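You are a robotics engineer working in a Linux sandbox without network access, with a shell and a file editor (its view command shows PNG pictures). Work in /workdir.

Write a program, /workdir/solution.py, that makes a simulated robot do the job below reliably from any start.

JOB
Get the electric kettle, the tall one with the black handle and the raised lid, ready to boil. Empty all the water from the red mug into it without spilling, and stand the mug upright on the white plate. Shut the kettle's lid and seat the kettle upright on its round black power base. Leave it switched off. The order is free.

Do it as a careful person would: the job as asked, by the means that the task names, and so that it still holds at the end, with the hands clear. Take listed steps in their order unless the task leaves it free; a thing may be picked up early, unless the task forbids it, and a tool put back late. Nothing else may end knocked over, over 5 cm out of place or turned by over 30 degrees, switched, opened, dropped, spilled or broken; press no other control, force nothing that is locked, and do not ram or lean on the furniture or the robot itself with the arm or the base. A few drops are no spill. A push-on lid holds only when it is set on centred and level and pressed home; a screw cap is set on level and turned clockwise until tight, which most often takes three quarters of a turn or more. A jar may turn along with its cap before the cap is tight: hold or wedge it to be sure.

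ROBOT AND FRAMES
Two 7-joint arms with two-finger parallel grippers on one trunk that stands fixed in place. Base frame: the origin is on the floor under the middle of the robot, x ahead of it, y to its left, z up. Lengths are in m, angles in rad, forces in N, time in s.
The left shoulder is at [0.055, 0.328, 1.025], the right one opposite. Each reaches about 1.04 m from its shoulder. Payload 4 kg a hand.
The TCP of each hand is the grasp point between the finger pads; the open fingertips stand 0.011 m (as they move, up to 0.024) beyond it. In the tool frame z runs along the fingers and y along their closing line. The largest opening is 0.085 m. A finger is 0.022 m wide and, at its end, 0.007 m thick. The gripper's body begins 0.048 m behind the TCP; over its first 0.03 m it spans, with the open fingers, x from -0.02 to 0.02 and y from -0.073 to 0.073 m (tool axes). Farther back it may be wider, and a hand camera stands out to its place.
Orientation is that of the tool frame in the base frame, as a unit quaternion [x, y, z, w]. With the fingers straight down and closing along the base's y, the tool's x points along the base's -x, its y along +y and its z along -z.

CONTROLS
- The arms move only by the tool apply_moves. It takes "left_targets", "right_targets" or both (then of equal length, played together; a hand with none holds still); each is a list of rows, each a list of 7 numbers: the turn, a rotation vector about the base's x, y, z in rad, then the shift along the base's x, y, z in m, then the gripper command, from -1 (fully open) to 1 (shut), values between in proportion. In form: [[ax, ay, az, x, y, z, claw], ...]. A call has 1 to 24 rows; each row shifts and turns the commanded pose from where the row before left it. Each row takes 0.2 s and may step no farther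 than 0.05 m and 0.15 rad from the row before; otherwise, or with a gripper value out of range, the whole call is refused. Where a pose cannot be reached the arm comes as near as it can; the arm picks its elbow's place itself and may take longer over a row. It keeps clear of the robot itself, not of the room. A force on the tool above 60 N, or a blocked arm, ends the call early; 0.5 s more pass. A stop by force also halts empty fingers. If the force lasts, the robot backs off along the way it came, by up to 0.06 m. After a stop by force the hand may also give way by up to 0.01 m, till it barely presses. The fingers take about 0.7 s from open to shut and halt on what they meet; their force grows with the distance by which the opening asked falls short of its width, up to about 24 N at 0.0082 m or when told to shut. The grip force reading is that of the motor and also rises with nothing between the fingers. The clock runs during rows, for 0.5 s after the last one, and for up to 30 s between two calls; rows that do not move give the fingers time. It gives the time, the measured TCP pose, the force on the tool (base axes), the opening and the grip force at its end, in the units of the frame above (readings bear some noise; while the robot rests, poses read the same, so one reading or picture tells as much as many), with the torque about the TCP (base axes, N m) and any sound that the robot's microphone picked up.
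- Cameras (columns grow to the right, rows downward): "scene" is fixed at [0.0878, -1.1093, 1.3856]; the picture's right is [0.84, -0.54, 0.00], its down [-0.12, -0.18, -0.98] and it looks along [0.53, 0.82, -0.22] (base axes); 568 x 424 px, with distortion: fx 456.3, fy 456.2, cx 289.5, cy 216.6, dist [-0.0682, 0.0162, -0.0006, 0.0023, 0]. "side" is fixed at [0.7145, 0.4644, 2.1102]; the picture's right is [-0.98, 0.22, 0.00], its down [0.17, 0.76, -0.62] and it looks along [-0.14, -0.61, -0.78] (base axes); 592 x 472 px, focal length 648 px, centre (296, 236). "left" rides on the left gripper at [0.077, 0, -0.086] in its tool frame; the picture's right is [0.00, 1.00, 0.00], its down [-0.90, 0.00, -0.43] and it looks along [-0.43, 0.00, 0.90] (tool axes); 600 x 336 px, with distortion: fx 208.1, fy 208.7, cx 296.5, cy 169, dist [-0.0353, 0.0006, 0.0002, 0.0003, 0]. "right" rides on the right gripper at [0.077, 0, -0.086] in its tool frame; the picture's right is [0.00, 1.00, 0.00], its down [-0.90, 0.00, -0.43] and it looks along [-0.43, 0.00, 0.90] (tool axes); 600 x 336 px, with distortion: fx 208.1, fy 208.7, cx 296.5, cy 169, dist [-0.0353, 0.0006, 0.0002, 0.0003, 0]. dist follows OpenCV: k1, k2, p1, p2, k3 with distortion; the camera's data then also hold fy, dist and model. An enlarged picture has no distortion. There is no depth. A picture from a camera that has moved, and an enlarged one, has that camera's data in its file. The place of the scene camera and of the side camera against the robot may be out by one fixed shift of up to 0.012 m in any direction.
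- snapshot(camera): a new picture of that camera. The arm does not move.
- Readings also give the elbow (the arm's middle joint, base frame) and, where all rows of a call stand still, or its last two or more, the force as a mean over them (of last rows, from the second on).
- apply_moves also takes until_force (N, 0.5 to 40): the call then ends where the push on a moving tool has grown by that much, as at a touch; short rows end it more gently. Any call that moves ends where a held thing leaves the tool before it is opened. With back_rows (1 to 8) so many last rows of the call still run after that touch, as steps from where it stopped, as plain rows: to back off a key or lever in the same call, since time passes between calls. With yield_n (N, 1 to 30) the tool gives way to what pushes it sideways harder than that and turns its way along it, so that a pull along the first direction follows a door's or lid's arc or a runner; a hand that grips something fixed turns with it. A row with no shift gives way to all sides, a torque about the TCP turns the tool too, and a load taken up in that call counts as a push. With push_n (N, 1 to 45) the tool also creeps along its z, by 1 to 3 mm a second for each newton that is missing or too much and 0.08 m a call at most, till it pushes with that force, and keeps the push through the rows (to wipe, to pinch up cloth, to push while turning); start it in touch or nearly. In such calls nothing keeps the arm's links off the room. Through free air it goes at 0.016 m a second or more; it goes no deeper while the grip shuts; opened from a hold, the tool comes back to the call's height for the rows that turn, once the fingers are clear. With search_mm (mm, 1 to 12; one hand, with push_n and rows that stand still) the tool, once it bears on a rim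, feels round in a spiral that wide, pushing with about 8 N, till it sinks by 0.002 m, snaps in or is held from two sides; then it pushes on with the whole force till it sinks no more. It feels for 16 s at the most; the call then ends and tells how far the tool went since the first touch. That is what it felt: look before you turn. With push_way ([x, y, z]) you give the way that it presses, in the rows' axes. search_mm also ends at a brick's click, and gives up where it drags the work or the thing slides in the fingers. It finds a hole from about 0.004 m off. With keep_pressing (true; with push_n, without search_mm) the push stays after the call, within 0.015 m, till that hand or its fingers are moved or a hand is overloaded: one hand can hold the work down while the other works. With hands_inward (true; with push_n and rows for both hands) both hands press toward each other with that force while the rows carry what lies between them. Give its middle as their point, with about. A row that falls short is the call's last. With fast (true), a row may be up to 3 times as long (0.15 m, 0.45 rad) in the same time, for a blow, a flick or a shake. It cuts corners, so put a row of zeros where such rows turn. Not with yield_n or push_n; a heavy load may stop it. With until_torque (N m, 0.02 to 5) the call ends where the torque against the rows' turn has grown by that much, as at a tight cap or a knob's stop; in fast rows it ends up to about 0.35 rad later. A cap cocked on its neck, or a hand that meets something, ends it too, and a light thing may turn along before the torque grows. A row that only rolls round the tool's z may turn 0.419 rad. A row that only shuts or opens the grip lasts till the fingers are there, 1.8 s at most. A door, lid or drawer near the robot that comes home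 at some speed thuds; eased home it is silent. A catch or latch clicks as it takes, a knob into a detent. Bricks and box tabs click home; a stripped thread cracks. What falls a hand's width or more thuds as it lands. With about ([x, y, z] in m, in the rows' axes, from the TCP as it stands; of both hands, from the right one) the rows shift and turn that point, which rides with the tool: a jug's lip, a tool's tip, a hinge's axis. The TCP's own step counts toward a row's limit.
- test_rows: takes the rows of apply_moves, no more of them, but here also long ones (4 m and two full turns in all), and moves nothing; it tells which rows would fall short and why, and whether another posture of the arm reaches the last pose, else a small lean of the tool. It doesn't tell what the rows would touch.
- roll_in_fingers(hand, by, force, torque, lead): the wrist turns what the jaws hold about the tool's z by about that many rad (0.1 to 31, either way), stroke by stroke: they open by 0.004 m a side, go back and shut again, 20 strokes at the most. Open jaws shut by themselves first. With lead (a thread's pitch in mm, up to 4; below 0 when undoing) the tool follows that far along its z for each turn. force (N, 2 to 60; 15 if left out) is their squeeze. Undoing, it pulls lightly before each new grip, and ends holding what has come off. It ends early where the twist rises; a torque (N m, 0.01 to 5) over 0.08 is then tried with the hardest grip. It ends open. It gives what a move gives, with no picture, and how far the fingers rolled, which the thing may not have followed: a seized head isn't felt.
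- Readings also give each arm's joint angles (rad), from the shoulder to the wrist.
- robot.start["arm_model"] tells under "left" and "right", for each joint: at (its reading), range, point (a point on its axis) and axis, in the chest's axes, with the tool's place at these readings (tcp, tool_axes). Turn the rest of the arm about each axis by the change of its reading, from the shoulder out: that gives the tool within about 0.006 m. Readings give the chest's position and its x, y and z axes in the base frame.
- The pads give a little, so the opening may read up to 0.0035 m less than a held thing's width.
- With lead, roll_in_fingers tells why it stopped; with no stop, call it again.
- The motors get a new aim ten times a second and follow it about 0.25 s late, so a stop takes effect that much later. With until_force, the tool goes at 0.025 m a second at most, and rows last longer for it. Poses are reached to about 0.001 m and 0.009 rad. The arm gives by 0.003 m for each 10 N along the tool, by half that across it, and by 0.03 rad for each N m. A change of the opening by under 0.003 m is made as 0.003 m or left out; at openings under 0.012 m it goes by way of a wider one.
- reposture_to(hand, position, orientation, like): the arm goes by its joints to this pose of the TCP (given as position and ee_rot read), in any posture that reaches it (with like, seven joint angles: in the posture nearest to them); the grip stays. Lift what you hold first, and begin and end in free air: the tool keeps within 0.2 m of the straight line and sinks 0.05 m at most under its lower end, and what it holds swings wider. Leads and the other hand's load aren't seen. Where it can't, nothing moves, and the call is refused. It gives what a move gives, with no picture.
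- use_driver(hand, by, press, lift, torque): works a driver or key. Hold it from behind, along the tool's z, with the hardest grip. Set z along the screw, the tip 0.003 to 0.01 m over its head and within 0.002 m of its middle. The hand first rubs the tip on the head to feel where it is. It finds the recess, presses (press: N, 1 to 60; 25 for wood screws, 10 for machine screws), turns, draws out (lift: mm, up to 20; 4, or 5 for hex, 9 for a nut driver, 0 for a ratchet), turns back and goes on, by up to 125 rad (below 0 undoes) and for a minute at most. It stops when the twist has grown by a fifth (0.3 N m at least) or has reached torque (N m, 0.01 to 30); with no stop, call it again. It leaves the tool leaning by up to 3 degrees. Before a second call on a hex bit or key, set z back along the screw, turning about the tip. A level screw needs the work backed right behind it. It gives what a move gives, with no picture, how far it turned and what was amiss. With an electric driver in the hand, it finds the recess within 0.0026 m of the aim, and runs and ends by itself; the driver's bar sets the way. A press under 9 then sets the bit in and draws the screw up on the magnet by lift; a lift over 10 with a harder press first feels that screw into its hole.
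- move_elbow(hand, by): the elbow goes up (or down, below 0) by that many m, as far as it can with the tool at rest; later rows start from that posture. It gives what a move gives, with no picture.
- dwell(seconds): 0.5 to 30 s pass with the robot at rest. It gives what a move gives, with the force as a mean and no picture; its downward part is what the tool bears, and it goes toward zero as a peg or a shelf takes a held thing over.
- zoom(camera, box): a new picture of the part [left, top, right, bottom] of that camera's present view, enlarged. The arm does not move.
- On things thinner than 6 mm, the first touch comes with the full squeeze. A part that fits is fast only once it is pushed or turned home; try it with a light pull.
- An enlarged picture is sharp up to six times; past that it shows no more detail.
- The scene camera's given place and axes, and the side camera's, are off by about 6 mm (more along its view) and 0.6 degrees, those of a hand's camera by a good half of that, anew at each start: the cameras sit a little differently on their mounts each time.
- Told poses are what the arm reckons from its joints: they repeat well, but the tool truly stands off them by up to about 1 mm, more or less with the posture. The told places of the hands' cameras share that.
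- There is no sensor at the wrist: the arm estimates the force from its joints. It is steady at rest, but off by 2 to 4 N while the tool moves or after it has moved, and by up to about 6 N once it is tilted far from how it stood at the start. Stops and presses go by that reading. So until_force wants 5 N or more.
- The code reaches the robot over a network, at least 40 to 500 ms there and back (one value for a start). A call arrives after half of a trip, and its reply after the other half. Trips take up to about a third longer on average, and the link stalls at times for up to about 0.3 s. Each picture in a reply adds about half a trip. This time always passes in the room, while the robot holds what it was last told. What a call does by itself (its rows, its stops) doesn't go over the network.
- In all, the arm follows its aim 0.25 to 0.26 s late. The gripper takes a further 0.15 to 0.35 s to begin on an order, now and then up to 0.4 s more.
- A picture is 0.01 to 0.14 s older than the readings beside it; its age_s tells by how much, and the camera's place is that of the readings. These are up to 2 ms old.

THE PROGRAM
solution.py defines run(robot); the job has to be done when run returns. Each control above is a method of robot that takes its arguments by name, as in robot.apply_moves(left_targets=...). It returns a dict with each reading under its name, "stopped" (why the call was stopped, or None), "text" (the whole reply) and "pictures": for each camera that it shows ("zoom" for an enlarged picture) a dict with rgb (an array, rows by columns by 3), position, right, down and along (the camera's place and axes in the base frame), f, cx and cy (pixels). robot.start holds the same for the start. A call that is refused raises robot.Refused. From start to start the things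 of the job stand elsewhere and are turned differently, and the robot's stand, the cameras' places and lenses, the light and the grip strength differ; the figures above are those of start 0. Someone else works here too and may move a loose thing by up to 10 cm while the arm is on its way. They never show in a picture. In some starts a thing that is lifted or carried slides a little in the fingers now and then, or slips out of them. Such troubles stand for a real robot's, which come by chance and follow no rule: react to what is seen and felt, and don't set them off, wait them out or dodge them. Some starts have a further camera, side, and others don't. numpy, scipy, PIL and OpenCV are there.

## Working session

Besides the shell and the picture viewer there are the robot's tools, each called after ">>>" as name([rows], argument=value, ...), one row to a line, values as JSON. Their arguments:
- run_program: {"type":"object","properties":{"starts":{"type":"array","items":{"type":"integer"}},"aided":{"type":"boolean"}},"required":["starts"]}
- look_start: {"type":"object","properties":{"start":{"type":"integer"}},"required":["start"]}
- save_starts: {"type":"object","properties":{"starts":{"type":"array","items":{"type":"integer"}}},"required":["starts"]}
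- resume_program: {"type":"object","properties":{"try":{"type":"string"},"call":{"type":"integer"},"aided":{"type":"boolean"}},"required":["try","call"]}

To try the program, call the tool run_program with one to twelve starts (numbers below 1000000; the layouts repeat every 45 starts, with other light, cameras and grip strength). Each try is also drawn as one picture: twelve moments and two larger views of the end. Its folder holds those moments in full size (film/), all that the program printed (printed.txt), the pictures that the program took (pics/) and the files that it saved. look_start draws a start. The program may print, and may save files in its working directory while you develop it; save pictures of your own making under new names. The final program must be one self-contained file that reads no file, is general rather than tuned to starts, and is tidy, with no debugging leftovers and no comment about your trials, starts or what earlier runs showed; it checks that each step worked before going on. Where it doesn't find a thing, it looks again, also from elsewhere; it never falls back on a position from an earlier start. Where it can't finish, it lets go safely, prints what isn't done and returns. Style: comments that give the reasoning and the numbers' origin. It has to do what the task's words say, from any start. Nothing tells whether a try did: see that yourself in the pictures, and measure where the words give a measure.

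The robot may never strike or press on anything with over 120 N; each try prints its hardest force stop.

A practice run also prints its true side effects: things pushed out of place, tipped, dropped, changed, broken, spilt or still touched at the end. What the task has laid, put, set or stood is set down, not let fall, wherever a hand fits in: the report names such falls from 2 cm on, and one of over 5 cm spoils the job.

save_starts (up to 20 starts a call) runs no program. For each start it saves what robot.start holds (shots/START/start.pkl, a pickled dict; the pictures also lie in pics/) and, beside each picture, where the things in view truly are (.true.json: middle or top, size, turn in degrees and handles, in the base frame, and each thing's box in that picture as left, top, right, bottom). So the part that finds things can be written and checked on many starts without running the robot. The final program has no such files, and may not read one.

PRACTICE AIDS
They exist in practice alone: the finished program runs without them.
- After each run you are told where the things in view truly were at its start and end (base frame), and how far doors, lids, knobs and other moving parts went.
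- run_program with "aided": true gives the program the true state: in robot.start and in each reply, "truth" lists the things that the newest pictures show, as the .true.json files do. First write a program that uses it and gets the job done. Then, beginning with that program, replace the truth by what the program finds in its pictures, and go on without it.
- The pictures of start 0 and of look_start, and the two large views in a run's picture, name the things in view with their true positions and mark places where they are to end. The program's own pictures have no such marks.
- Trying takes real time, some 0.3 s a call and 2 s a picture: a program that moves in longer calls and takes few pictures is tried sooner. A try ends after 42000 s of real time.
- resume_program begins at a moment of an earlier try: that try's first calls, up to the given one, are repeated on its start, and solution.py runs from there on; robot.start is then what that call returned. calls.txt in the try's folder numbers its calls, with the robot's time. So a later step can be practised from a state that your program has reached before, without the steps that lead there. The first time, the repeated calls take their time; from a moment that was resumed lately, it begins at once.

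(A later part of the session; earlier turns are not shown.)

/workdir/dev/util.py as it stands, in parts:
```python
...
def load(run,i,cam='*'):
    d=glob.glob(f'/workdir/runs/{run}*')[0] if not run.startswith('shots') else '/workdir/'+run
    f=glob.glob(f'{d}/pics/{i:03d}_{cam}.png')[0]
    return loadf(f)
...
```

```bash
cd /workdir && for f in aid aid_eyes data acc ptest lay pm tab mont; do echo "### $f"; cat dev/$f.py; done; cat dev/build.sh; ls; ls runs 2>/dev/null | head -50
```

```text
### aid


class Spy:
    """Dev only: keeps the truth of every reply and prints what is worth knowing."""
    def __init__(s, robot):
        s.r = robot; s.start = robot.start; s.Refused = robot.Refused; s.T = {}; s.n = 0; s.pics = []; s.last = {}; s.t = 0
        s.take(robot.start, 'start')
    def take(s, r, name):
        s.t = r.get('time', s.t); s.fresh = set()
        for t in r.get('truth', []): s.T[t['name']] = t; s.fresh.add(t['name'])
        for l in r['text'].split('\n'):
            if not l.startswith(('time', 'left_', 'right_', 'chest', 'truth', 'right joints', 'left joints')) and name not in ('zoom', 'snapshot', 'start') and 'would reach' not in l and 'every row' not in l and 'as much as was asked' not in l:
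                print(f'   [{s.n}] >', l[:250])
        return r
    def __getattr__(s, name):
        def call(**k):
            s.n += 1
            return s.take(getattr(s.r, name)(**k), name)
        return call
    def brief(s):
        f = lambda n: (s.T[n]['centre'], s.T[n].get('yaw'), s.T[n].get('tilt')) if n in s.T else None
        return f"t{s.t} M{f('mug')} K{f('electric kettle')} lid {s.T.get('kettle lid', {}).get('now')}"


def true_pose(T, name):
    t = T[{'mug': 'mug', 'kettle': 'electric kettle', 'plate': 'side plate', 'power base': 'kettle base'}[name]]
    c, yaw = np.array(t['centre']), t['yaw'] * DEG
    if name == 'mug':
        return standing(c - 0.0182 * heading(yaw) - 0.047 * UP, yaw)
    if name == 'kettle':
        if t['tilt'] == 0 or 'kettle switch' not in T:
            return standing(c - 0.032 * heading(yaw) - 0.111 * UP, yaw)
        z = unit(np.array(T['kettle lid']['pivot']) - T['kettle switch']['pivot'])
        x = unit(heading(yaw) - z * (z @ heading(yaw))); out = np.eye(4); out[:3, :3] = np.column_stack([x, np.cross(z, x), z])
        out[:3, 3] = c - 0.032 * x - 0.111 * z
        return out
    return standing(c - (0.01 if name == 'plate' else 0.0115) * UP)
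### aid_eyes


import pickle
class Eyes:
    """Dev only: takes the pictures, but believes the truth."""
    def __init__(s, arms, *things):
        s.arms, s.things, s.robot = arms, things, arms[0].robot
        s.cameras = [Camera(a) for a in arms]; s.log = []
        s.sync(things)
    def sync(s, things):
        for t in things:
            arm = next((a for a in s.arms if a.load is t), None)
            new = true_pose(s.robot.T, t.name)
            if t.name == 'mug' and not arm and (s.robot.T['mug']['tilt'] > 30 or new[2, 3] < 0.85): raise Failed('mug down')
            if arm and t.name == 'mug':
                m = s.robot.T['mug']; c = apply(t.pose, np.array([[0.019, 0, 0.0475]]))[0]; d = np.array(m['centre']) - c
                if norm(d) > 0.003 or abs(m['tilt'] - tilt_of(t.pose) / DEG) > 2.5: print('MUG SLID', d.round(4), m['tilt'], tilt_of(t.pose) / DEG)
                new = shifted(t.pose, d)
            elif t.pose is not None and not arm and norm(origin(new) - t.place) > 0.006: print('MOVED', t.name, (origin(new) - t.place).round(3))
            t.pose = new
            if arm: arm.hold = inverse(arm.pose) @ new
            if t.name == 'kettle': t.lid = s.robot.T['kettle lid']['now'] * DEG
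    def note(s, view, what):
        if view: s.log.append(dict(side=view.camera.arm.side, what=what, tool=view.tool, T={k: v for k, v in s.robot.T.items() if 'kettle' in k or k in ('mug', 'side plate')},
                                   guess={t.name: t.pose for t in s.things}, arms={a.side: (a.pose, a.angles, a.gap, a.load and a.load.name) for a in s.arms}, n=s.robot.n))
    def frame(s, t):
        return apply(t.pose, np.vstack([circle(t.RADIUS + (0.075 if t.name == 'kettle' else 0.05 if t.name == 'mug' else 0.02), z, 12) for z in (-0.01, t.HEIGHT + (0.1 if t.name == 'kettle' and t.lid > 0.5 else 0.02))]))
    def survey(s, arm):
        c = s.cameras[s.arms.index(arm)]
        s.note(c.wide(), 'survey'); s.sync(s.things)
        for t in s.things: s.note(c.close_up(s.frame(t)), 'survey ' + t.name)
    def look(s, *things):
        for t in things:
            for c in s.cameras: s.note(c.close_up(s.frame(t)), t.name)
        s.sync(things)

def run(robot):
    import sys, traceback
    real = sys.stdout; sys.stdout = open('out.txt', 'w')
    job = Job(Spy(robot))
    try: job.work()
    except Exception: traceback.print_exc(file=sys.stdout)
    finally:
        pickle.dump(job.eyes.log, open('log.pkl', 'wb'))
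        sys.stdout.close(); sys.stdout = real
### data
import sys,glob,pickle,json,os,time
os.environ.setdefault('OMP_NUM_THREADS','1'); os.environ.setdefault('OPENBLAS_NUM_THREADS','1')
sys.path.insert(0,'/workdir/dev')
exec(''.join(open(f).read() for f in sorted(glob.glob('/workdir/src/[a-g]_*.py')))+open('/workdir/dev/aid.py').read())
from mont import mont
np.set_printoptions(precision=4,suppress=True,linewidth=170)
class O: pass
def loadpic(f):
    p=json.load(open(f[:-4]+'.json')); p['rgb']=cv2.imread(f)[:,:,::-1].copy(); return p
_r=O(); _r.start=pickle.load(open('/workdir/shots/0/start.pkl','rb')); _arms={s:Arm(_r,s) for s in ('left','right')}
def hulls(arms):
    out=[]
    for side,(p,q,gap,_) in arms.items():
        a=_arms[side]; a.pose,a.angles,a.gap=p,q,gap; out.append(a.hull())
    return np.vstack(out)
def views(run):
    d=glob.glob(f'/workdir/runs/{run}')[0]; log=pickle.load(open(d+'/log.pkl','rb'))
    al=[f for f in sorted(glob.glob(f'{d}/pics/*.png')) if '/000_' not in f]
    cams={}
    for side in ('left','right','scene','side'):
        c=O(); c.name=side; c.error=np.zeros(6); c.spread=np.array([.002,.002,.004,.005,.005,.005])*(1 if side in('left','right') else 2); cams[side]=c
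    out=[]
    for e,f in zip(log,al):
        v=View(cams[e['side']],loadpic(f),hulls(e['arms'])); v.e=e; v.f=f; out.append(v)
    return out
def draw(scan,sc=1,im=None):
    v=scan.view
    if im is None: im=cv2.resize((255*(v.rgb[:,:,::-1]/255)**0.75).astype(np.uint8),None,fx=sc,fy=sc,interpolation=cv2.INTER_CUBIC)
    for p,a in zip(v.project(scan.points),scan.agreement):
        cv2.circle(im,tuple(int(round(x)) for x in ((p+.5)*sc-.5)*16),16,(0,255,0) if a>.5 else (0,200,255) if a>.2 else (255,0,255),-1,cv2.LINE_AA,4)
    return im
def plane(v,frame,xr,zr,res,grid=0.01,gamma=0.7):
    xs=np.arange(*xr,res); zs=np.arange(zr[1],zr[0],-res)
    X=np.stack(np.broadcast_arrays(xs[None],0*xs[None],zs[:,None]),-1)
    uv=v.project(X@frame[:3,:3].T+origin(frame)).astype(np.float32)
    im=cv2.remap(v.rgb[:,:,::-1].copy(),uv[...,0],uv[...,1],cv2.INTER_CUBIC).clip(0,255); im=(255*(im/255.)**gamma).astype(np.uint8); ov=im.copy()
    for x in np.arange(np.ceil(xr[0]/grid)*grid,xr[1],grid):
        u=int(round((x-xr[0])/res)); cv2.line(ov,(u,0),(u,im.shape[0]),(0,255,0),1); cv2.putText(im,f'{x*1000:.0f}',(u+2,12),0,0.4,(0,255,255),1)
    for z in np.arange(np.ceil(zr[0]/grid)*grid,zr[1],grid):
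        w=int(round((zr[1]-z)/res)); cv2.line(ov,(0,w),(im.shape[1],w),(0,255,0),1); cv2.putText(im,f'{z*1000:.0f}',(2,w-2),0,0.4,(0,255,255),1)
    return cv2.addWeighted(im,0.75,ov,0.25,0)
RUNS=['015_start0','018_start1','018_start2','018_start3','018_start4']
def calibrate(run,show=False):
    V=views(run); things=[Mug(),Kettle(),Plate(),Base()]; T=V[29].e['T']
    for t in things: t.pose=true_pose(T,t.name)
    truth={t:t.pose for t in things}
    sight=[(v,t) for v in V[:30] for t in things if v.e['what']=='survey '+t.name]
    pri={t:Prior(t.pose,t.place,np.array([.02,.02,.0005,.003,.003,.3] if t.name!='power base' else [.02,.02,.005,.08,.08,.01])) for t in things}
    cams=list({v.camera:0 for v in V[:30]})
    r=O(); r.start=pickle.load(open('/workdir/shots/%s/start.pkl'%run.split('start')[1],'rb'))
    fs=[(View(c,r.start['pictures'][c.name],np.zeros((0,4))),Fingers(Arm(r,c.name))) for c in cams]
    refine(fs,[],{},cams,(.005,.003,.0015,.001))
    scans,doubt=refine(sight+fs,things,pri,cams,(.006,.004,.002,.001,.001)); scans=scans[:-2]
    if show:
        for c in cams: print(run,c.name,(c.error[:3]*1000).round(1),(c.error[3:]/DEG).round(2))
        for t in things:
            w=pri[t].twist_to(t.pose); print('   %-10s'%t.name,(w[:3]*1000).round(1),(w[3:]/DEG).round(1),'doubt',(doubt[t][:3]*1000).round(1),'agree',[round(float(s.agreement.mean()),2) for s in scans if s.thing is t and len(s.points)])
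    return V,things,scans
### acc
import sys; sys.path.insert(0,'/workdir/dev')
from data import *
ims=[]
for r in RUNS:
    V,things,scans=calibrate(r,True); mug,ket,pl,ba=things
    if r.endswith('3'): ims+=[plane(V[i],ket.pose,(-.09,.14),(.17,.35),.0004) for i in (2,12)]
    for v in V[30:]:
        e=v.e; t={'mug':mug,'kettle':ket}.get(e['what'])
        if not t or any(a[3] for a in e['arms'].values()): continue
        for x in (mug,ket): x.pose=true_pose(e['T'],x.name)
        ket.lid=e['T']['kettle lid']['now']*DEG
        d=norm(origin(v.pose)-t.middle)
        if d>0.3: continue
        p=Prior(t.pose,t.place,np.array([.01,.01,.001,.005,.005,.1]))
        sc,doubt=refine([(v,t)],things,{t:p}); w=p.twist_to(t.pose)
        print('     close',V.index(v),e['side'][0],t.name,'d %.2f'%d,(w[:3]*1000).round(1),(w[3:]/DEG).round(1),'n',len(sc[0].points),'agree %.2f'%sc[0].agreement.mean(),'doubt',(doubt[t][:3]*1000).round(1),(doubt[t][5]/DEG).round(1))
        if r.endswith('4') and t is ket and len(ims)<6: ims.append(draw(sc[0]))
mont(ims,'/workdir/v/a.png',2,1)
### ptest
import sys,pickle,time,glob
sys.path.insert(0,'/workdir/dev')
exec(''.join(open(f).read() for f in sorted(glob.glob('/workdir/src/[a-d]_*.py'))))
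from lay import layout
class R: pass
def setup(s):
    r=R(); r.start=pickle.load(open(f'/workdir/shots/{s}/start.pkl','rb'))
    arms=[Arm(r,'right'),Arm(r,'left')]
    L=layout(s); m,k,p,b=Mug(),Kettle(),Plate(),Base()
    m.pose=standing(L['M'],L['my']); k.pose=standing(L['K'],L['ky']); p.pose=standing([*L['P'][:2],.92]); b.pose=standing([*L['B'][:2],.92])
    for a,y in zip(arms,(-1,1)):
        g=aimed([0.5,0.4*y,1.36],-1.3*y,0.35); q,e=a.chain.solve(a.chain.seeds(g[None])[:1],g[None],40); a.angles=q[0]; a.pose=g
    return Planner(arms,m,k,p,b),L
def ap(T): z=T[:3,2]; return '%4d/%2d'%(np.degrees(bearing(z)),np.degrees(np.arcsin(-z[2])))
if __name__=='__main__':
  for s in eval(sys.argv[1]):
    P,L=setup(s); r,l=P.arms; t=time.time(); out='%2d my%5d ky%5d'%(s,np.degrees(L['my']),np.degrees(L['ky']))
    f=P.fetch_and_pour(r)
    out+=' | pour '+('%.2f h%.2f g %s p %s>%s'%(f[0][0],f[0][1].paths[4][-1][2,3]-1.139,ap(f[0][1].paths[1][-1]),ap(f[0][1].paths[3][-1]),ap(f[0][1].paths[4][-1])) if f else 'NONE'.ljust(30))+' %.0fs'%(time.time()-t); t=time.time()
    if len(sys.argv)>2: print(out,flush=True); continue
    P.mug.pose=standing(P.plate.place+[0,0,.009],np.pi)
    f=P.nudge(r); out+=' | nudge '+('%.2f %s'%(f[0][0],ap(f[0][1].paths[1][-1])) if f else 'NONE')
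    P.kettle.lid=3*DEG
    f=P.press(r); out+=' | press '+('%.2f %s'%(f[0][0],ap(f[0][1].paths[1][-1])) if f else 'NONE'); t=time.time()
    f=P.fetch_and_seat(r); out+=' | seat '+('%.2f %s>%s z%.2f'%(f[0][0],ap(f[0][1].paths[1][-1]),ap(f[0][1].paths[4][-1]),f[0][1].paths[3][0][2,3]) if f else 'NONE')+' %.0fs'%(time.time()-t)
    print(out,flush=True)
### lay
import sys; sys.path.insert(0,'/workdir/dev')
from tab import truth
import numpy as np
def hd(a): return np.array([np.cos(a),np.sin(a),0])
def layout(s):
    T=truth(s); o=None
    for n,off in (('insulating tape',(0,0)),('screw dish',(.12,.2)),('gas union',(.02,.35)),('cross-head screwdriver',(-.05,.56))):
        if n in T: o=np.array(T[n]['centre'][:2])-off; break
    m,k,p,b=[T[n] for n in ['mug','electric kettle','side plate','kettle base']]
    my,ky=np.radians(m['yaw']),np.radians(k['yaw'])
    M=np.array(m['centre'])-0.0182*hd(my); K=np.array(k['centre'])-0.032*hd(ky); M[2]=K[2]=0.92
    return dict(o=o,M=M,my=my,K=K,ky=ky,P=np.array(p['centre']),B=np.array(b['centre']),bt=b['tilt'])
if __name__=='__main__':
  import cv2
  im=np.full((1000,1400,3),255,np.uint8)
  def uv(p): return (int(500-p[1]*900),int(550-p[0]*900))
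  for s in range(45):
    L=layout(s); o=L['o']
    f=lambda v:'(%5.2f %5.2f)'%tuple(v[:2])
    print(s,'o',f(o),'M',f(L['M']),int(np.degrees(L['my'])),'K',f(L['K']),int(np.degrees(L['ky'])),'P',f(L['P']),'B',f(L['B']),L['bt'])
    for n,c,r in (('M',(0,0,255),.039),('K',(0,160,0),.066),('P',(255,0,0),.1),('B',(0,0,0),.078)):
        cv2.circle(im,uv(L[n][:2]-o),int(r*900),c,1); cv2.putText(im,str(s),uv(L[n][:2]-o),0,0.4,c,1)
  cv2.line(im,uv((.44,.5)),uv((.44,-1)),(0,0,0),2); cv2.line(im,uv((-.15,.5)),uv((-.15,-1)),(0,0,0),2)
  cv2.circle(im,uv((.13,-.85)),6,(255,0,255),-1); cv2.circle(im,uv((.35,-.17)),90,(255,0,255),2)
  cv2.imwrite('/workdir/v/a.png',im[100:800,500:])
### pm
import sys,glob; sys.path.insert(0,'/workdir/dev')
from mont import mont
# usage: pm.py RUN "[indices by order, start pictures left out]" cols scale
run=sys.argv[1]; cols=int(sys.argv[3]); sc=float(sys.argv[4]) if len(sys.argv)>4 else 1
d=glob.glob(f'/workdir/runs/{run}*')[0]
al=[f for f in sorted(glob.glob(f'{d}/pics/*.png')) if '/000_' not in f]
ids=range(len(al)) if sys.argv[2]=='all' else eval(sys.argv[2])
fs=[al[i] for i in ids if -len(al)<=i<len(al)]
mont(fs,'/workdir/v/a.png',cols,sc,[f'{i}' for i in ids][:len(fs)]); print(len(al))
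### tab
import json,glob,pickle,numpy as np
def truth(s):
    T={}
    for f in glob.glob(f'/workdir/shots/{s}/pics/*.true.json'):
        for t in json.load(open(f))['things']: T[t['name']]=t
    return T
if __name__=='__main__':
  for s in range(60):
    T=truth(s); d=pickle.load(open(f'shots/{s}/start.pkl','rb'))
    m,k,p,b,l=[T.get(n) for n in ['mug','electric kettle','side plate','kettle base','kettle lid']]
    print(s,'M',m['centre'],m['yaw'],m['size'],'K',k['centre'],k['yaw'],k['size'],'P',p['centre'][:2],p['size'][0],'B',b['centre'][:2],b['yaw'],l['now'],'side' in d['pictures'])
  for s in range(60):
    d=pickle.load(open(f'shots/{s}/start.pkl','rb'));T=truth(s)
    print(s,d['right_position'],d['chest position'],d['pictures']['scene']['position'],d['pictures']['scene']['along'],d['pictures']['scene']['f'],d['pictures']['scene']['rgb'].shape,d['pictures']['right']['f'],d['pictures']['right']['rgb'].shape,T['screw dish']['centre'] if 'screw dish' in T else None, T['screw dish']['yaw'] if 'screw dish' in T else None)
### mont
import sys,cv2,numpy as np
def mont(files,out,cols,scale=1.0,labels=None):
    ims=[]
    for i,f in enumerate(files):
        im=cv2.imread(f) if isinstance(f,str) else f.copy()
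        if scale!=1: im=cv2.resize(im,None,fx=scale,fy=scale,interpolation=cv2.INTER_AREA if scale<1 else cv2.INTER_CUBIC)
        if labels: cv2.putText(im,str(labels[i]),(5,20),0,0.7,(0,255,255),2)
        ims.append(im)
    h=max(i.shape[0] for i in ims);w=max(i.shape[1] for i in ims)
    rows=(len(ims)+cols-1)//cols
    M=np.zeros((rows*h,cols*w,3),np.uint8)
    for i,im in enumerate(ims):
        M[i//cols*h:i//cols*h+im.shape[0],i%cols*w:i%cols*w+im.shape[1]]=im
    cv2.imwrite(out,M)
if __name__=='__main__':
    cam=sys.argv[1]; ss=eval(sys.argv[2])
    mont([f'/workdir/shots/{s}/pics/000_{cam}.png' for s in ss],sys.argv[3],int(sys.argv[4]),float(sys.argv[5]),list(ss))
#!/bin/bash
# usage: build.sh [extra dev files...]   -> solution.py
cd /workdir; cat src/*.py "$@" > solution.py; python3 -m py_compile solution.py
__pycache__
dev
pics
runs
shots
solution.py
src
start0
v
004_start3
005_start27
006_start27
007_start27
009_start15
009_start36
009_start38
009_start7
010_start38
011_start27
012_start0
013_start0
014_start10
014_start28
014_start35
015_start0
016_start0
017_start0
018_start1
018_start2
018_start3
018_start4
019_start0
019_start1
019_start2
019_start4
020_start2
```

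```bash
cd /workdir
ls tries 2>/dev/null | tail -30; ls shots/0 shots/0/pics; cat shots/0/pics/*right.true.json | head -120
```

```text
shots/0:
pics
start.pkl

shots/0/pics:
000_left.json
000_left.png
000_left.true.json
000_right.json
000_right.png
000_right.true.json
000_scene.json
000_scene.png
000_scene.true.json
000_side.json
000_side.png
000_side.true.json
{"time_s": 0.0, "things": [{"name": "mug", "centre": [0.496, -0.259, 0.967], "size": [0.116, 0.078, 0.095], "yaw": 126.0, "tilt": 0, "foot_top_z": [0.92, 1.015], "handles": [[0.465, -0.215, 0.975]], "box": [311, 191, 388, 271]}, {"name": "electric kettle", "centre": [0.629, -0.089, 1.031], "size": [0.2, 0.133, 0.221], "yaw": -170.0, "tilt": 0, "foot_top_z": [0.92, 1.141], "handles": [[0.549, -0.103, 1.045]], "box": [390, 246, 474, 354]}, {"name": "side plate", "centre": [0.567, -0.514, 0.93], "size": [0.2, 0.197, 0.02], "yaw": 83.0, "tilt": 0, "foot_top_z": [0.92, 0.94], "box": [140, 195, 253, 280]}, {"name": "kettle lid", "centre": [0.61, -0.093, 1.195], "handles": [[0.589, -0.096, 1.214]], "moves": "turns", "axis": [0.17, -0.99, 0.0], "pivot": [0.602, -0.094, 1.139], "now": 81.9, "shut_open": [0.0, 82.0]}, {"name": "kettle base", "centre": [0.828, -0.568, 0.931], "size": [0.156, 0.156, 0.023], "yaw": -83.0, "tilt": 0, "foot_top_z": [0.92, 0.943], "box": [205, 298, 234, 339]}, {"name": "hob screw", "centre": [0.59, 0.34, 0.928], "size": [0.01, 0.008, 0.016], "yaw": -90.0, "tilt": 0, "foot_top_z": [0.92, 0.936]}, {"name": "hob screw", "centre": [0.586, 0.25, 0.923], "size": [0.01, 0.008, 0.016], "yaw": -87.0, "tilt": 100, "foot_top_z": [0.916, 0.931], "box": [579, 234, 586, 241]}, {"name": "hob screw", "centre": [0.612, 0.282, 0.923], "size": [0.01, 0.008, 0.016], "yaw": 47.0, "tilt": 100, "foot_top_z": [0.916,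 0.931], "box": [583, 244, 594, 250]}, {"name": "blanking cap", "centre": [0.62, 0.47, 0.944], "size": [0.025, 0.025, 0.016], "yaw": -90.0, "tilt": 0, "foot_top_z": [0.936, 0.952]}, {"name": "gas union", "centre": [0.62, 0.47, 0.935], "size": [0.034, 0.029, 0.03], "yaw": -90.0, "tilt": 0, "foot_top_z": [0.92, 0.95]}, {"name": "kettle switch", "centre": [0.563, -0.101, 0.942], "handles": [[0.558, -0.102, 0.946]], "moves": "turns", "axis": [0.17, -0.99, 0.0], "pivot": [0.602, -0.094, 0.942], "now": -0.0, "shut_open": [0.0, 14.0], "box": [420, 234, 436, 254]}, {"name": "insulating tape", "centre": [0.6, 0.12, 0.929], "size": [0.062, 0.062, 0.019], "yaw": -90.0, "tilt": 0, "foot_top_z": [0.92, 0.939], "box": [505, 232, 547, 264]}, {"name": "tool drawer", "centre": [0.515, 0.319, 0.774], "handles": [[0.274, 0.32, 0.816]], "moves": "slides", "axis": [-1.0, 0.0, 0.0], "now": 0.0, "shut_open": [0.0, 0.42], "box": [465, 83, 549, 103]}, {"name": "hob screw", "centre": [0.704, 0.32, 0.932], "size": [0.01, 0.008, 0.016], "yaw": -90.0, "tilt": 0, "foot_top_z": [0.924, 0.94]}, {"name": "cross-head screwdriver", "centre": [0.55, 0.68, 0.934], "size": [0.2, 0.028, 0.032], "yaw": 86.0, "tilt": 30, "foot_top_z": [0.913, 0.955], "handles": [[0.547, 0.631, 0.934]]}, {"name": "screw dish", "centre": [0.72, 0.32, 0.933], "size": [0.11, 0.107, 0.026], "yaw": -90.0, "tilt": 0, "foot_top_z": [0.92, 0.946], "box": [554, 266, 607, 305]}]}
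```

```bash
cd /workdir && python3 dev/pm.py 018_start3 "[0,5,10,15,20,25]" 2 1.2; cat runs/018_start3/pics/001*.json | head -30; cat runs/018_start3/calls.txt | head -70
```

```text
56
1 2.5 s apply_moves
2 5.0 s apply_moves
3 10.6 s reposture_to
4 18.9 s reposture_to
5 19.2 s snapshot
6 19.5 s zoom
7 19.8 s zoom
8 20.1 s zoom
9 20.4 s zoom
10 24.7 s reposture_to
11 24.9 s snapshot
12 25.2 s zoom
13 25.5 s zoom
14 25.8 s zoom
15 26.1 s zoom
16 34.5 s reposture_to
17 34.7 s snapshot
18 35.0 s zoom
19 35.3 s zoom
20 35.6 s zoom
21 35.9 s zoom
22 43.4 s reposture_to
23 43.5 s snapshot
24 43.9 s zoom
25 44.1 s zoom
26 44.4 s zoom
27 44.7 s zoom
28 51.4 s reposture_to
29 51.6 s snapshot
30 51.9 s zoom
31 52.2 s zoom
32 52.5 s zoom
33 52.8 s zoom
34 55.5 s reposture_to
35 55.7 s snapshot
36 56.0 s zoom
37 56.3 s zoom
38 56.5 s zoom
39 56.9 s zoom
40 57.1 s zoom
41 57.4 s zoom
42 57.7 s zoom
43 58.0 s zoom
44 69.8 s reposture_to
45 70.0 s test_rows
46 70.9 s apply_moves
47 74.2 s apply_moves
48 74.4 s zoom
49 74.7 s zoom
50 76.7 s apply_moves
51 76.9 s zoom
52 77.2 s zoom
53 79.4 s apply_moves
54 79.6 s snapshot
55 79.9 s zoom
56 81.9 s apply_moves
57 83.8 s apply_moves
58 84.0 s snapshot
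59 84.3 s zoom
60 84.6 s zoom
61 85.0 s test_rows
62 89.5 s apply_moves
63 94.0 s apply_moves
64 98.5 s apply_moves
65 98.7 s snapshot
66 99.0 s zoom
67 99.3 s zoom
68 99.6 s zoom
69 103.3 s apply_moves
70 106.6 s apply_movescat: 'runs/018_start3/pics/001*.json': No such file or directory
```

View /workdir/v/a.png

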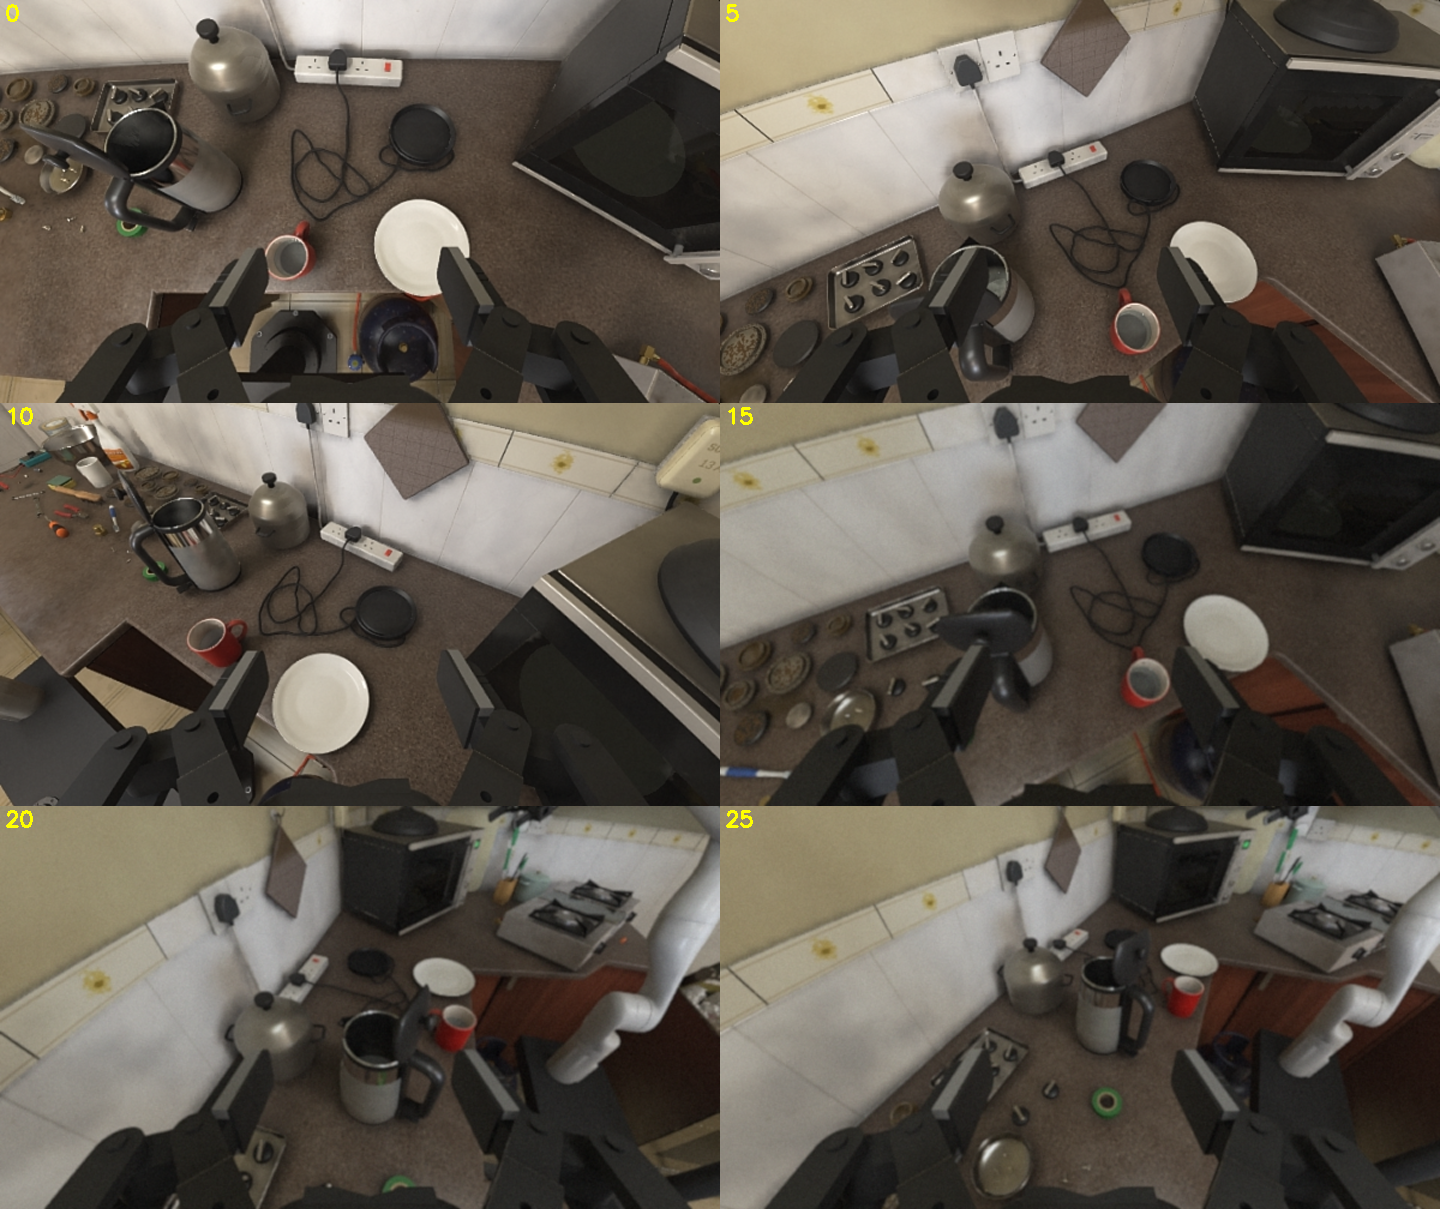

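```bash
cd /workdir && python3 dev/mont.py scene "[0,1,2,3,4,5,6,8,9,10,11,12]" v/a.png 4 0.7; python3 - <<'E'
import pickle,numpy as np
for s in range(0,60,3):
    d=pickle.load(open(f'/workdir/shots/{s}/start.pkl','rb'))
    print(s,[ (k,np.round(p['position'],2).tolist(),p['rgb'].shape,round(p['f'])) for k,p in d['pictures'].items() if k in('scene','side')], np.round(d['right_joint angles'],1), np.round(d['left_joint angles'],1))
print(d['pictures']['scene'].keys())
E
```

```text
0 [('scene', [0.09, -1.11, 1.39], (424, 568, 3), 456), ('side', [0.71, 0.46, 2.11], (472, 592, 3), 648)] [ 1.4 -0.1  1.3  1.6  0.1  1.6  3. ] [-1.9 -0.3 -1.4  1.6 -0.3  1.6 -2.7]
3 [('scene', [0.78, 1.16, 1.74], (424, 568, 3), 535), ('side', [0.39, 0.67, 1.9], (472, 592, 3), 648)] [ 1.8 -0.5  1.2  1.6  0.5  1.7  2.6] [-1.2  0.5 -1.8  1.6  0.5  1.7  2.6]
6 [('scene', [0.77, -0.32, 2.3], (424, 568, 3), 379), ('side', [0.44, 0.98, 2.06], (472, 592, 3), 648)] [ 1.8 -0.5  1.2  1.6  0.5  1.7  2.6] [-1.2  0.5 -1.8  1.6  0.5  1.7  2.6]
9 [('scene', [0.34, 0.79, 1.5], (424, 568, 3), 535), ('side', [0.86, 0.76, 2.19], (472, 592, 3), 648)] [ 1.8 -0.5  1.2  1.6  0.5  1.7  2.6] [-1.9 -0.4 -1.4  1.6 -0.3  1.6 -2.6]
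12 [('scene', [0.6, -0.0, 2.29], (424, 568, 3), 535), ('side', [0.89, -0.82, 2.01], (472, 592, 3), 371)] [ 1.8 -0.5  1.2  1.6  0.5  1.7  2.6] [-1.9 -0.4 -1.4  1.6 -0.3  1.6 -2.6]
15 [('scene', [0.84, 1.06, 1.75], (424, 568, 3), 535), ('side', [0.57, -0.89, 1.82], (472, 592, 3), 398)] [ 1.8 -0.5  1.2  1.6  0.5  1.7  2.6] [-1.9 -0.4 -1.4  1.6 -0.3  1.6 -2.6]
18 [('scene', [0.43, -0.14, 2.21], (424, 568, 3), 504), ('side', [0.79, 0.66, 1.83], (472, 592, 3), 620)] [ 1.8 -0.5  1.2  1.6  0.5  1.7  2.6] [-1.9 -0.4 -1.4  1.6 -0.3  1.6 -2.6]
21 [('scene', [0.19, -0.2, 2.26], (424, 568, 3), 485), ('side', [0.55, 0.6, 2.04], (472, 592, 3), 648)] [ 1.8 -0.5  1.2  1.6  0.5  1.7  2.6] [-1.2  0.5 -1.8  1.6  0.5  1.7  2.6]
24 [('scene', [0.6, 0.86, 1.57], (424, 568, 3), 493), ('side', [0.75, 0.78, 2.3], (472, 592, 3), 648)] [ 1.8 -0.5  1.2  1.6  0.5  1.7  2.6] [-1.2  0.5 -1.8  1.6  0.5  1.7  2.6]
27 [('scene', [0.56, 0.84, 1.45], (424, 568, 3), 479), ('side', [0.69, 0.42, 2.04], (472, 592, 3), 648)] [ 1.8 -0.5  1.2  1.6  0.5  1.7  2.6] [-1.9 -0.4 -1.4  1.6 -0.3  1.6 -2.6]
30 [('scene', [0.96, 0.86, 1.49], (424, 568, 3), 508), ('side', [0.35, 0.6, 1.92], (472, 592, 3), 648)] [ 1.8 -0.5  1.2  1.6  0.5  1.7  2.6] [-1.9 -0.4 -1.4  1.6 -0.3  1.6 -2.6]
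33 [('scene', [0.61, -0.23, 2.3], (424, 568, 3), 391), ('side', [0.39, 0.48, 2.09], (472, 592, 3), 648)] [ 1.8 -0.5  1.2  1.6  0.5  1.7  2.6] [-1.2  0.5 -1.8  1.6  0.5  1.7  2.6]
36 [('scene', [0.19, 1.08, 1.65], (424, 568, 3), 535), ('side', [0.86, 0.85, 2.14], (472, 592, 3), 648)] [-1.2  0.4 -1.8  1.6  0.4  1.7  2.6] [ 1.8 -0.4  1.3  1.6  0.4  1.7  2.6]
39 [('scene', [0.42, 0.92, 1.43], (424, 568, 3), 535), ('side', [0.77, 0.62, 1.92], (472, 592, 3), 648)] [-1.2  0.4 -1.8  1.6  0.4  1.7  2.6] [ 1.8 -0.4  1.3  1.6  0.4  1.6  2.6]
42 [('scene', [-0.34, -0.71, 1.51], (424, 568, 3), 450), ('side', [0.45, 0.63, 1.94], (472, 592, 3), 648)] [-1.9 -0.3 -1.4  1.6 -0.3  1.6 -2.6] [-1.1  0.6 -1.9  1.6  0.6  1.8  2.4]
45 [('scene', [0.61, -0.27, 2.31], (424, 568, 3), 535), ('side', [0.36, -0.91, 1.99], (472, 592, 3), 498)] [ 1.4 -0.1  1.3  1.6  0.1  1.6  3. ] [-1.9 -0.3 -1.4  1.6 -0.3  1.6 -2.7]
48 [('scene', [0.5, 0.89, 1.5], (424, 568, 3), 535), ('side', [0.81, -0.95, 1.83], (472, 592, 3), 392)] [ 1.8 -0.5  1.2  1.6  0.5  1.7  2.6] [-1.2  0.5 -1.8  1.6  0.5  1.7  2.6]
51 [('scene', [-0.97, -1.1, 1.61], (424, 568, 3), 535), ('side', [0.23, -0.71, 2.12], (472, 592, 3), 567)] [ 1.8 -0.5  1.2  1.6  0.5  1.7  2.6] [-1.2  0.5 -1.8  1.6  0.5  1.7  2.6]
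54 [('scene', [0.5, 0.77, 1.62], (424, 568, 3), 535), ('side', [0.88, 0.4, 2.02], (472, 592, 3), 648)] [ 1.8 -0.5  1.2  1.6  0.5  1.7  2.6] [-1.2  0.5 -1.8  1.6  0.5  1.7  2.6]
57 [('scene', [0.6, -0.24, 2.3], (424, 568, 3), 368), ('side', [0.6, 0.56, 2.04], (472, 592, 3), 648)] [ 1.8 -0.5  1.2  1.6  0.5  1.7  2.6] [-1.9 -0.4 -1.4  1.6 -0.3  1.6 -2.6]
dict_keys(['position', 'right', 'down', 'along', 'f', 'cx', 'cy', 'fy', 'dist', 'model', 'age_s', 'rgb'])
```

View /workdir/v/a.png

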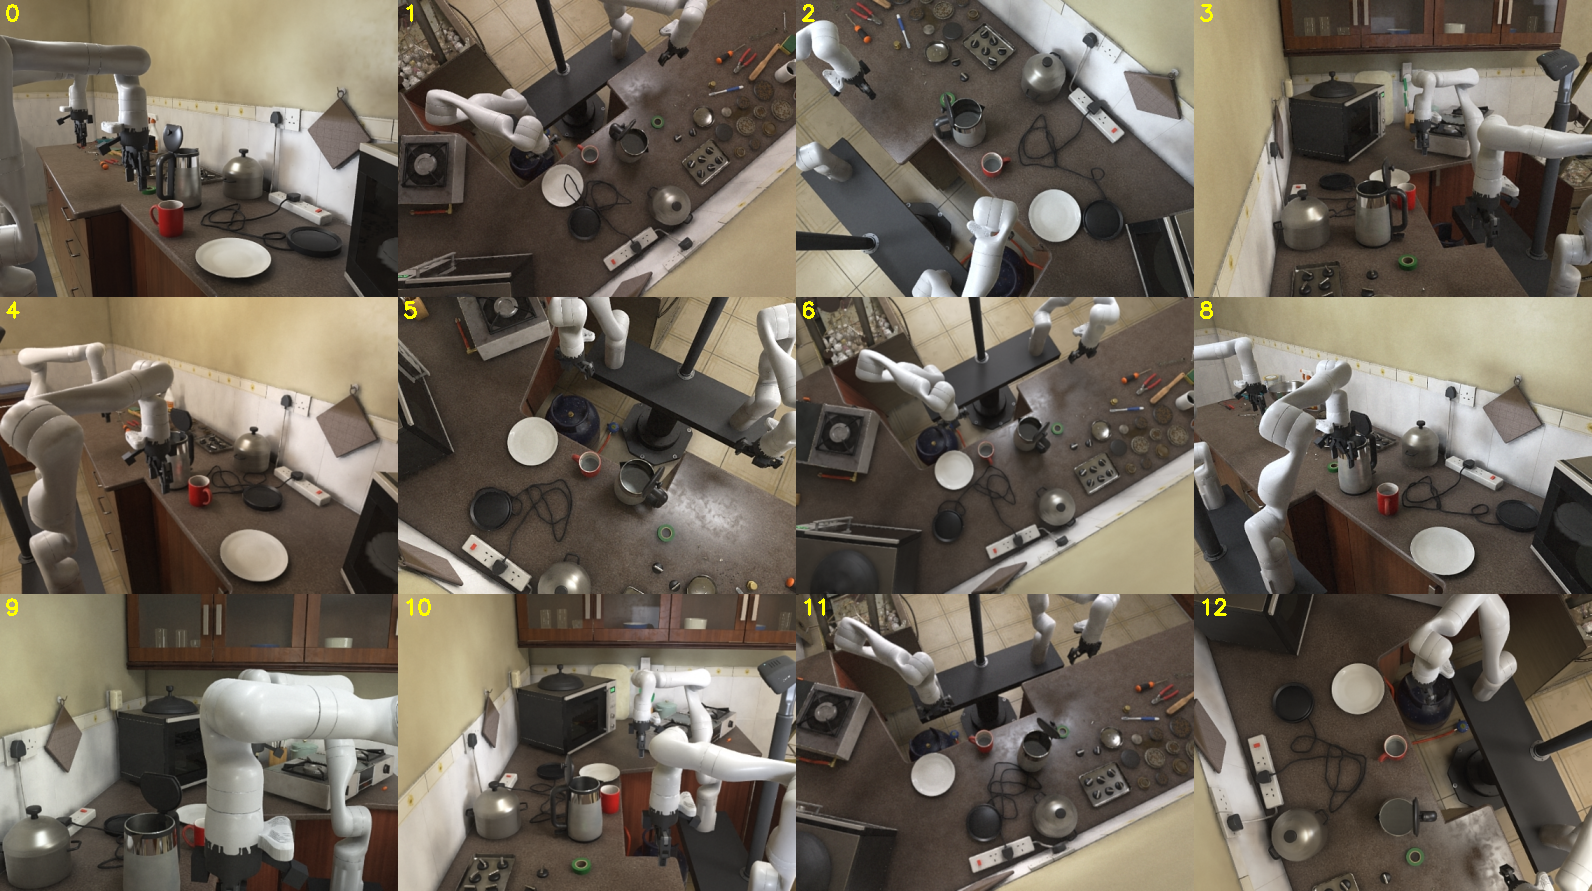

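```bash
cd /workdir && ls runs/018_start3/pics | head -12; python3 - <<'E'
import json,glob,cv2
for f in sorted(glob.glob('/workdir/runs/018_start3/pics/*.png'))[4:14]:
    j=json.load(open(f[:-4]+'.json')); print(f.split('/')[-1],cv2.imread(f).shape,{k:v for k,v in j.items() if k in('f','cx','cy','fy','age_s','box')})
E
cat runs/019_start2/out.txt | cut -c1-260; cat dev/ptest2.py dev/g2.py
```

```text
000_left.json
000_left.png
000_right.json
000_right.png
000_scene.json
000_scene.png
000_side.json
000_side.png
007_right.json
007_right.png
008_zoom.json
008_zoom.png
007_right.png (336, 600, 3) {'f': 208.1, 'cx': 296.5, 'cy': 169.0, 'fy': 208.7, 'age_s': 0.039}
008_zoom.png (332, 600, 3) {'f': 773.8, 'cx': 524.6, 'cy': -7.6, 'age_s': 0.026}
009_zoom.png (332, 600, 3) {'f': 307.1, 'cx': 509.5, 'cy': 274.2, 'age_s': 0.049}
010_zoom.png (332, 600, 3) {'f': 675.7, 'cx': 113.8, 'cy': 42.5, 'age_s': 0.039}
011_zoom.png (332, 600, 3) {'f': 954.5, 'cx': 32.0, 'cy': 437.1, 'age_s': 0.039}
014_right.png (336, 600, 3) {'f': 208.1, 'cx': 296.5, 'cy': 169.0, 'fy': 208.7, 'age_s': 0.037}
015_zoom.png (332, 600, 3) {'f': 690.0, 'cx': 121.0, 'cy': -195.6, 'age_s': 0.047}
016_zoom.png (332, 600, 3) {'f': 317.9, 'cx': 501.0, 'cy': 56.1, 'age_s': 0.047}
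017_zoom.png (332, 600, 3) {'f': 762.0, 'cx': -132.9, 'cy': -22.0, 'age_s': 0.034}
018_zoom.png (332, 600, 3) {'f': 1225.0, 'cx': -59.9, 'cy': 266.9, 'age_s': 0.034}
-- _survey
-- empty_mug
pour plan 1.4218640926584991 None None
gripped 0.0127 [1.6 2.4 1.7] t34.2 M([0.542, -0.176, 0.968], -28.0, 0) K([0.538, 0.02, 1.031], 153.0, 0) lid 81.9
carry 0.0127 [ 0.8  2.3 -4. ] None t36.3 M([0.54, -0.184, 0.975], -15.0, 7) K([0.538, 0.02, 1.031], 153.0, 0) lid 81.9
MUG SLID [-0.0035 -0.0079 -0.0045] 7 0.7659259142289918
carry 0.0127 [ 1.4  3.  -4.4] None t42.7 M([0.54, -0.184, 1.224], -15.0, 6) K([0.538, 0.02, 1.031], 153.0, 0) lid 81.9
MUG SLID [ 0.0005  0.0001 -0.0004] 6 0.4853706650635999
carry 0.0127 [ 0.4  1.1 -3.6] None t47.5 M([0.612, -0.041, 1.223], -17.0, 6) K([0.538, 0.02, 1.031], 153.0, 0) lid 81.9
MUG SLID [ 0.     -0.0003  0.0007] 6 0.006809919485817424
carry 0.0125 [ 0.8  0.6 -4.7] None t55.2 M([0.621, -0.049, 1.228], -1.0, 60) K([0.538, 0.02, 1.031], 152.0, 0) lid 81.9
MUG SLID [ 0.0006  0.0012 -0.0012] 60 54.803260836698726
carry 0.0125 [ 1.8 -0.2 -1.1] None t63.3 M([0.593, -0.014, 1.242], 79.0, 116) K([0.538, 0.02, 1.031], 152.0, 0) lid 81.9
MUG SLID [ 0.0006  0.002  -0.0012] 116 110.28865052243822
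carry 0.0125 [ 0.5  2.2 -2.4] None t74.0 M([0.646, -0.076, 1.222], -22.0, 6) K([0.538, 0.02, 1.031], 152.0, 0) lid 81.9
-- place_mug
MUG SLID [ 0.0002  0.0004 -0.0001] 6 0.09838214892041214
carry 0.0125 [ 1.8  0.4 -2.6] None t86.7 M([0.562, -0.49, 0.998], -82.0, 6) K([0.538, 0.02, 1.031], 152.0, 0) lid 81.9
MUG SLID [-0.0005 -0.     -0.0009] 6 0.15003298953640798
down 0.0125 [ 0.7 -0.5 -1. ] t90.4 M([0.562, -0.49, 0.978], -82.0, 5) K([0.538, 0.02, 1.031], 152.0, 0) lid 81.9
Traceback (most recent call last):
  File "solution.py", line 1159, in run
    try: job.work()
         ~~~~~~~~^^
  File "solution.py", line 1063, in work
    step()
    ~~~~^^
  File "solution.py", line 965, in place_mug
    self.eyes.look(mug, plate)
    ~~~~~~~~~~~~~~^^^^^^^^^^^^
  File "solution.py", line 1173, in _look
    s.sync(things)
    ~~~~~~^^^^^^^^
  File "solution.py", line 1132, in sync
    if t.name == 'mug' and not arm and (s.robot.T['mug']['tilt'] > 30 or new[2, 3] < 0.85): raise Failed('mug down')
                                                                                            ^^^^^^^^^^^^^^^^^^^^^^^^
<run_path>.Failed: mug down
import sys; sys.path.insert(0,'/workdir/dev')
from ptest import *
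for s in eval(sys.argv[1]):
    P,L=setup(s); r,l=P.arms; t=time.time(); out='%2d my%5d ky%5d'%(s,np.degrees(L['my']),np.degrees(L['ky']))
    g=P.by_handle(P.mug); ok=[len(P.rank(a,approach(a,g),g.costs)) for a in (r,l)]
    f=P.fetch(r,g,P.pours)
    def show(f):
        p=f[0]; H=inverse(p.paths[1][-1])@P.mug.pose; M=p.paths[4][-1]@H; lip=apply(M,circle(.039,.095,36))[:,2].min()-1.139
        return '%.2f h%.3f g %s p %s>%s'%(p.cost,lip,ap(p.paths[1][-1]),ap(p.paths[3][-1]),ap(p.paths[4][-1]))
    out+=' grasp %s | pour '%ok+(show(f) if f else 'NONE'.ljust(30))
    if not f:
        res=[]
        for y in (100,-60):
            P.mug.pose=standing(L['M'],y*DEG); f=P.fetch(r,g,P.pours); res.append('%d: %s'%(y,show(f) if f else '-'))
        out+=str(res)
    print(out,'%.0fs'%(time.time()-t),flush=True)
import sys; sys.path.insert(0,'/workdir/dev')
from ptest import *
# cost map of pours over mug yaw and kettle yaw
for s in eval(sys.argv[1]):
    P,L=setup(s); r,l=P.arms; g=P.by_handle(P.mug); print('layout',s,L['M'][:2],L['K'][:2])
    print('my:',[ (y,[('%.1f'%f[0].cost if f else '-') for a in (r,l) for f in [P.rank(a,approach(a,g),g.costs)]]) for y in range(-180,180,20) if not setattr(P.mug,'pose',standing(L['M'],y*DEG))])
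    for my in (-60,-30,160,180):
        P.mug.pose=standing(L['M'],my*DEG); row=[]
        for ky in range(-180,180,30):
            P.kettle.pose=standing(L['K'],ky*DEG); f=P.fetch(r,g,P.pours); row.append('%d:%s'%(ky,'%.1f'%f[0].cost if f else '-'))
        print('  ',my,' '.join(row),flush=True)
```

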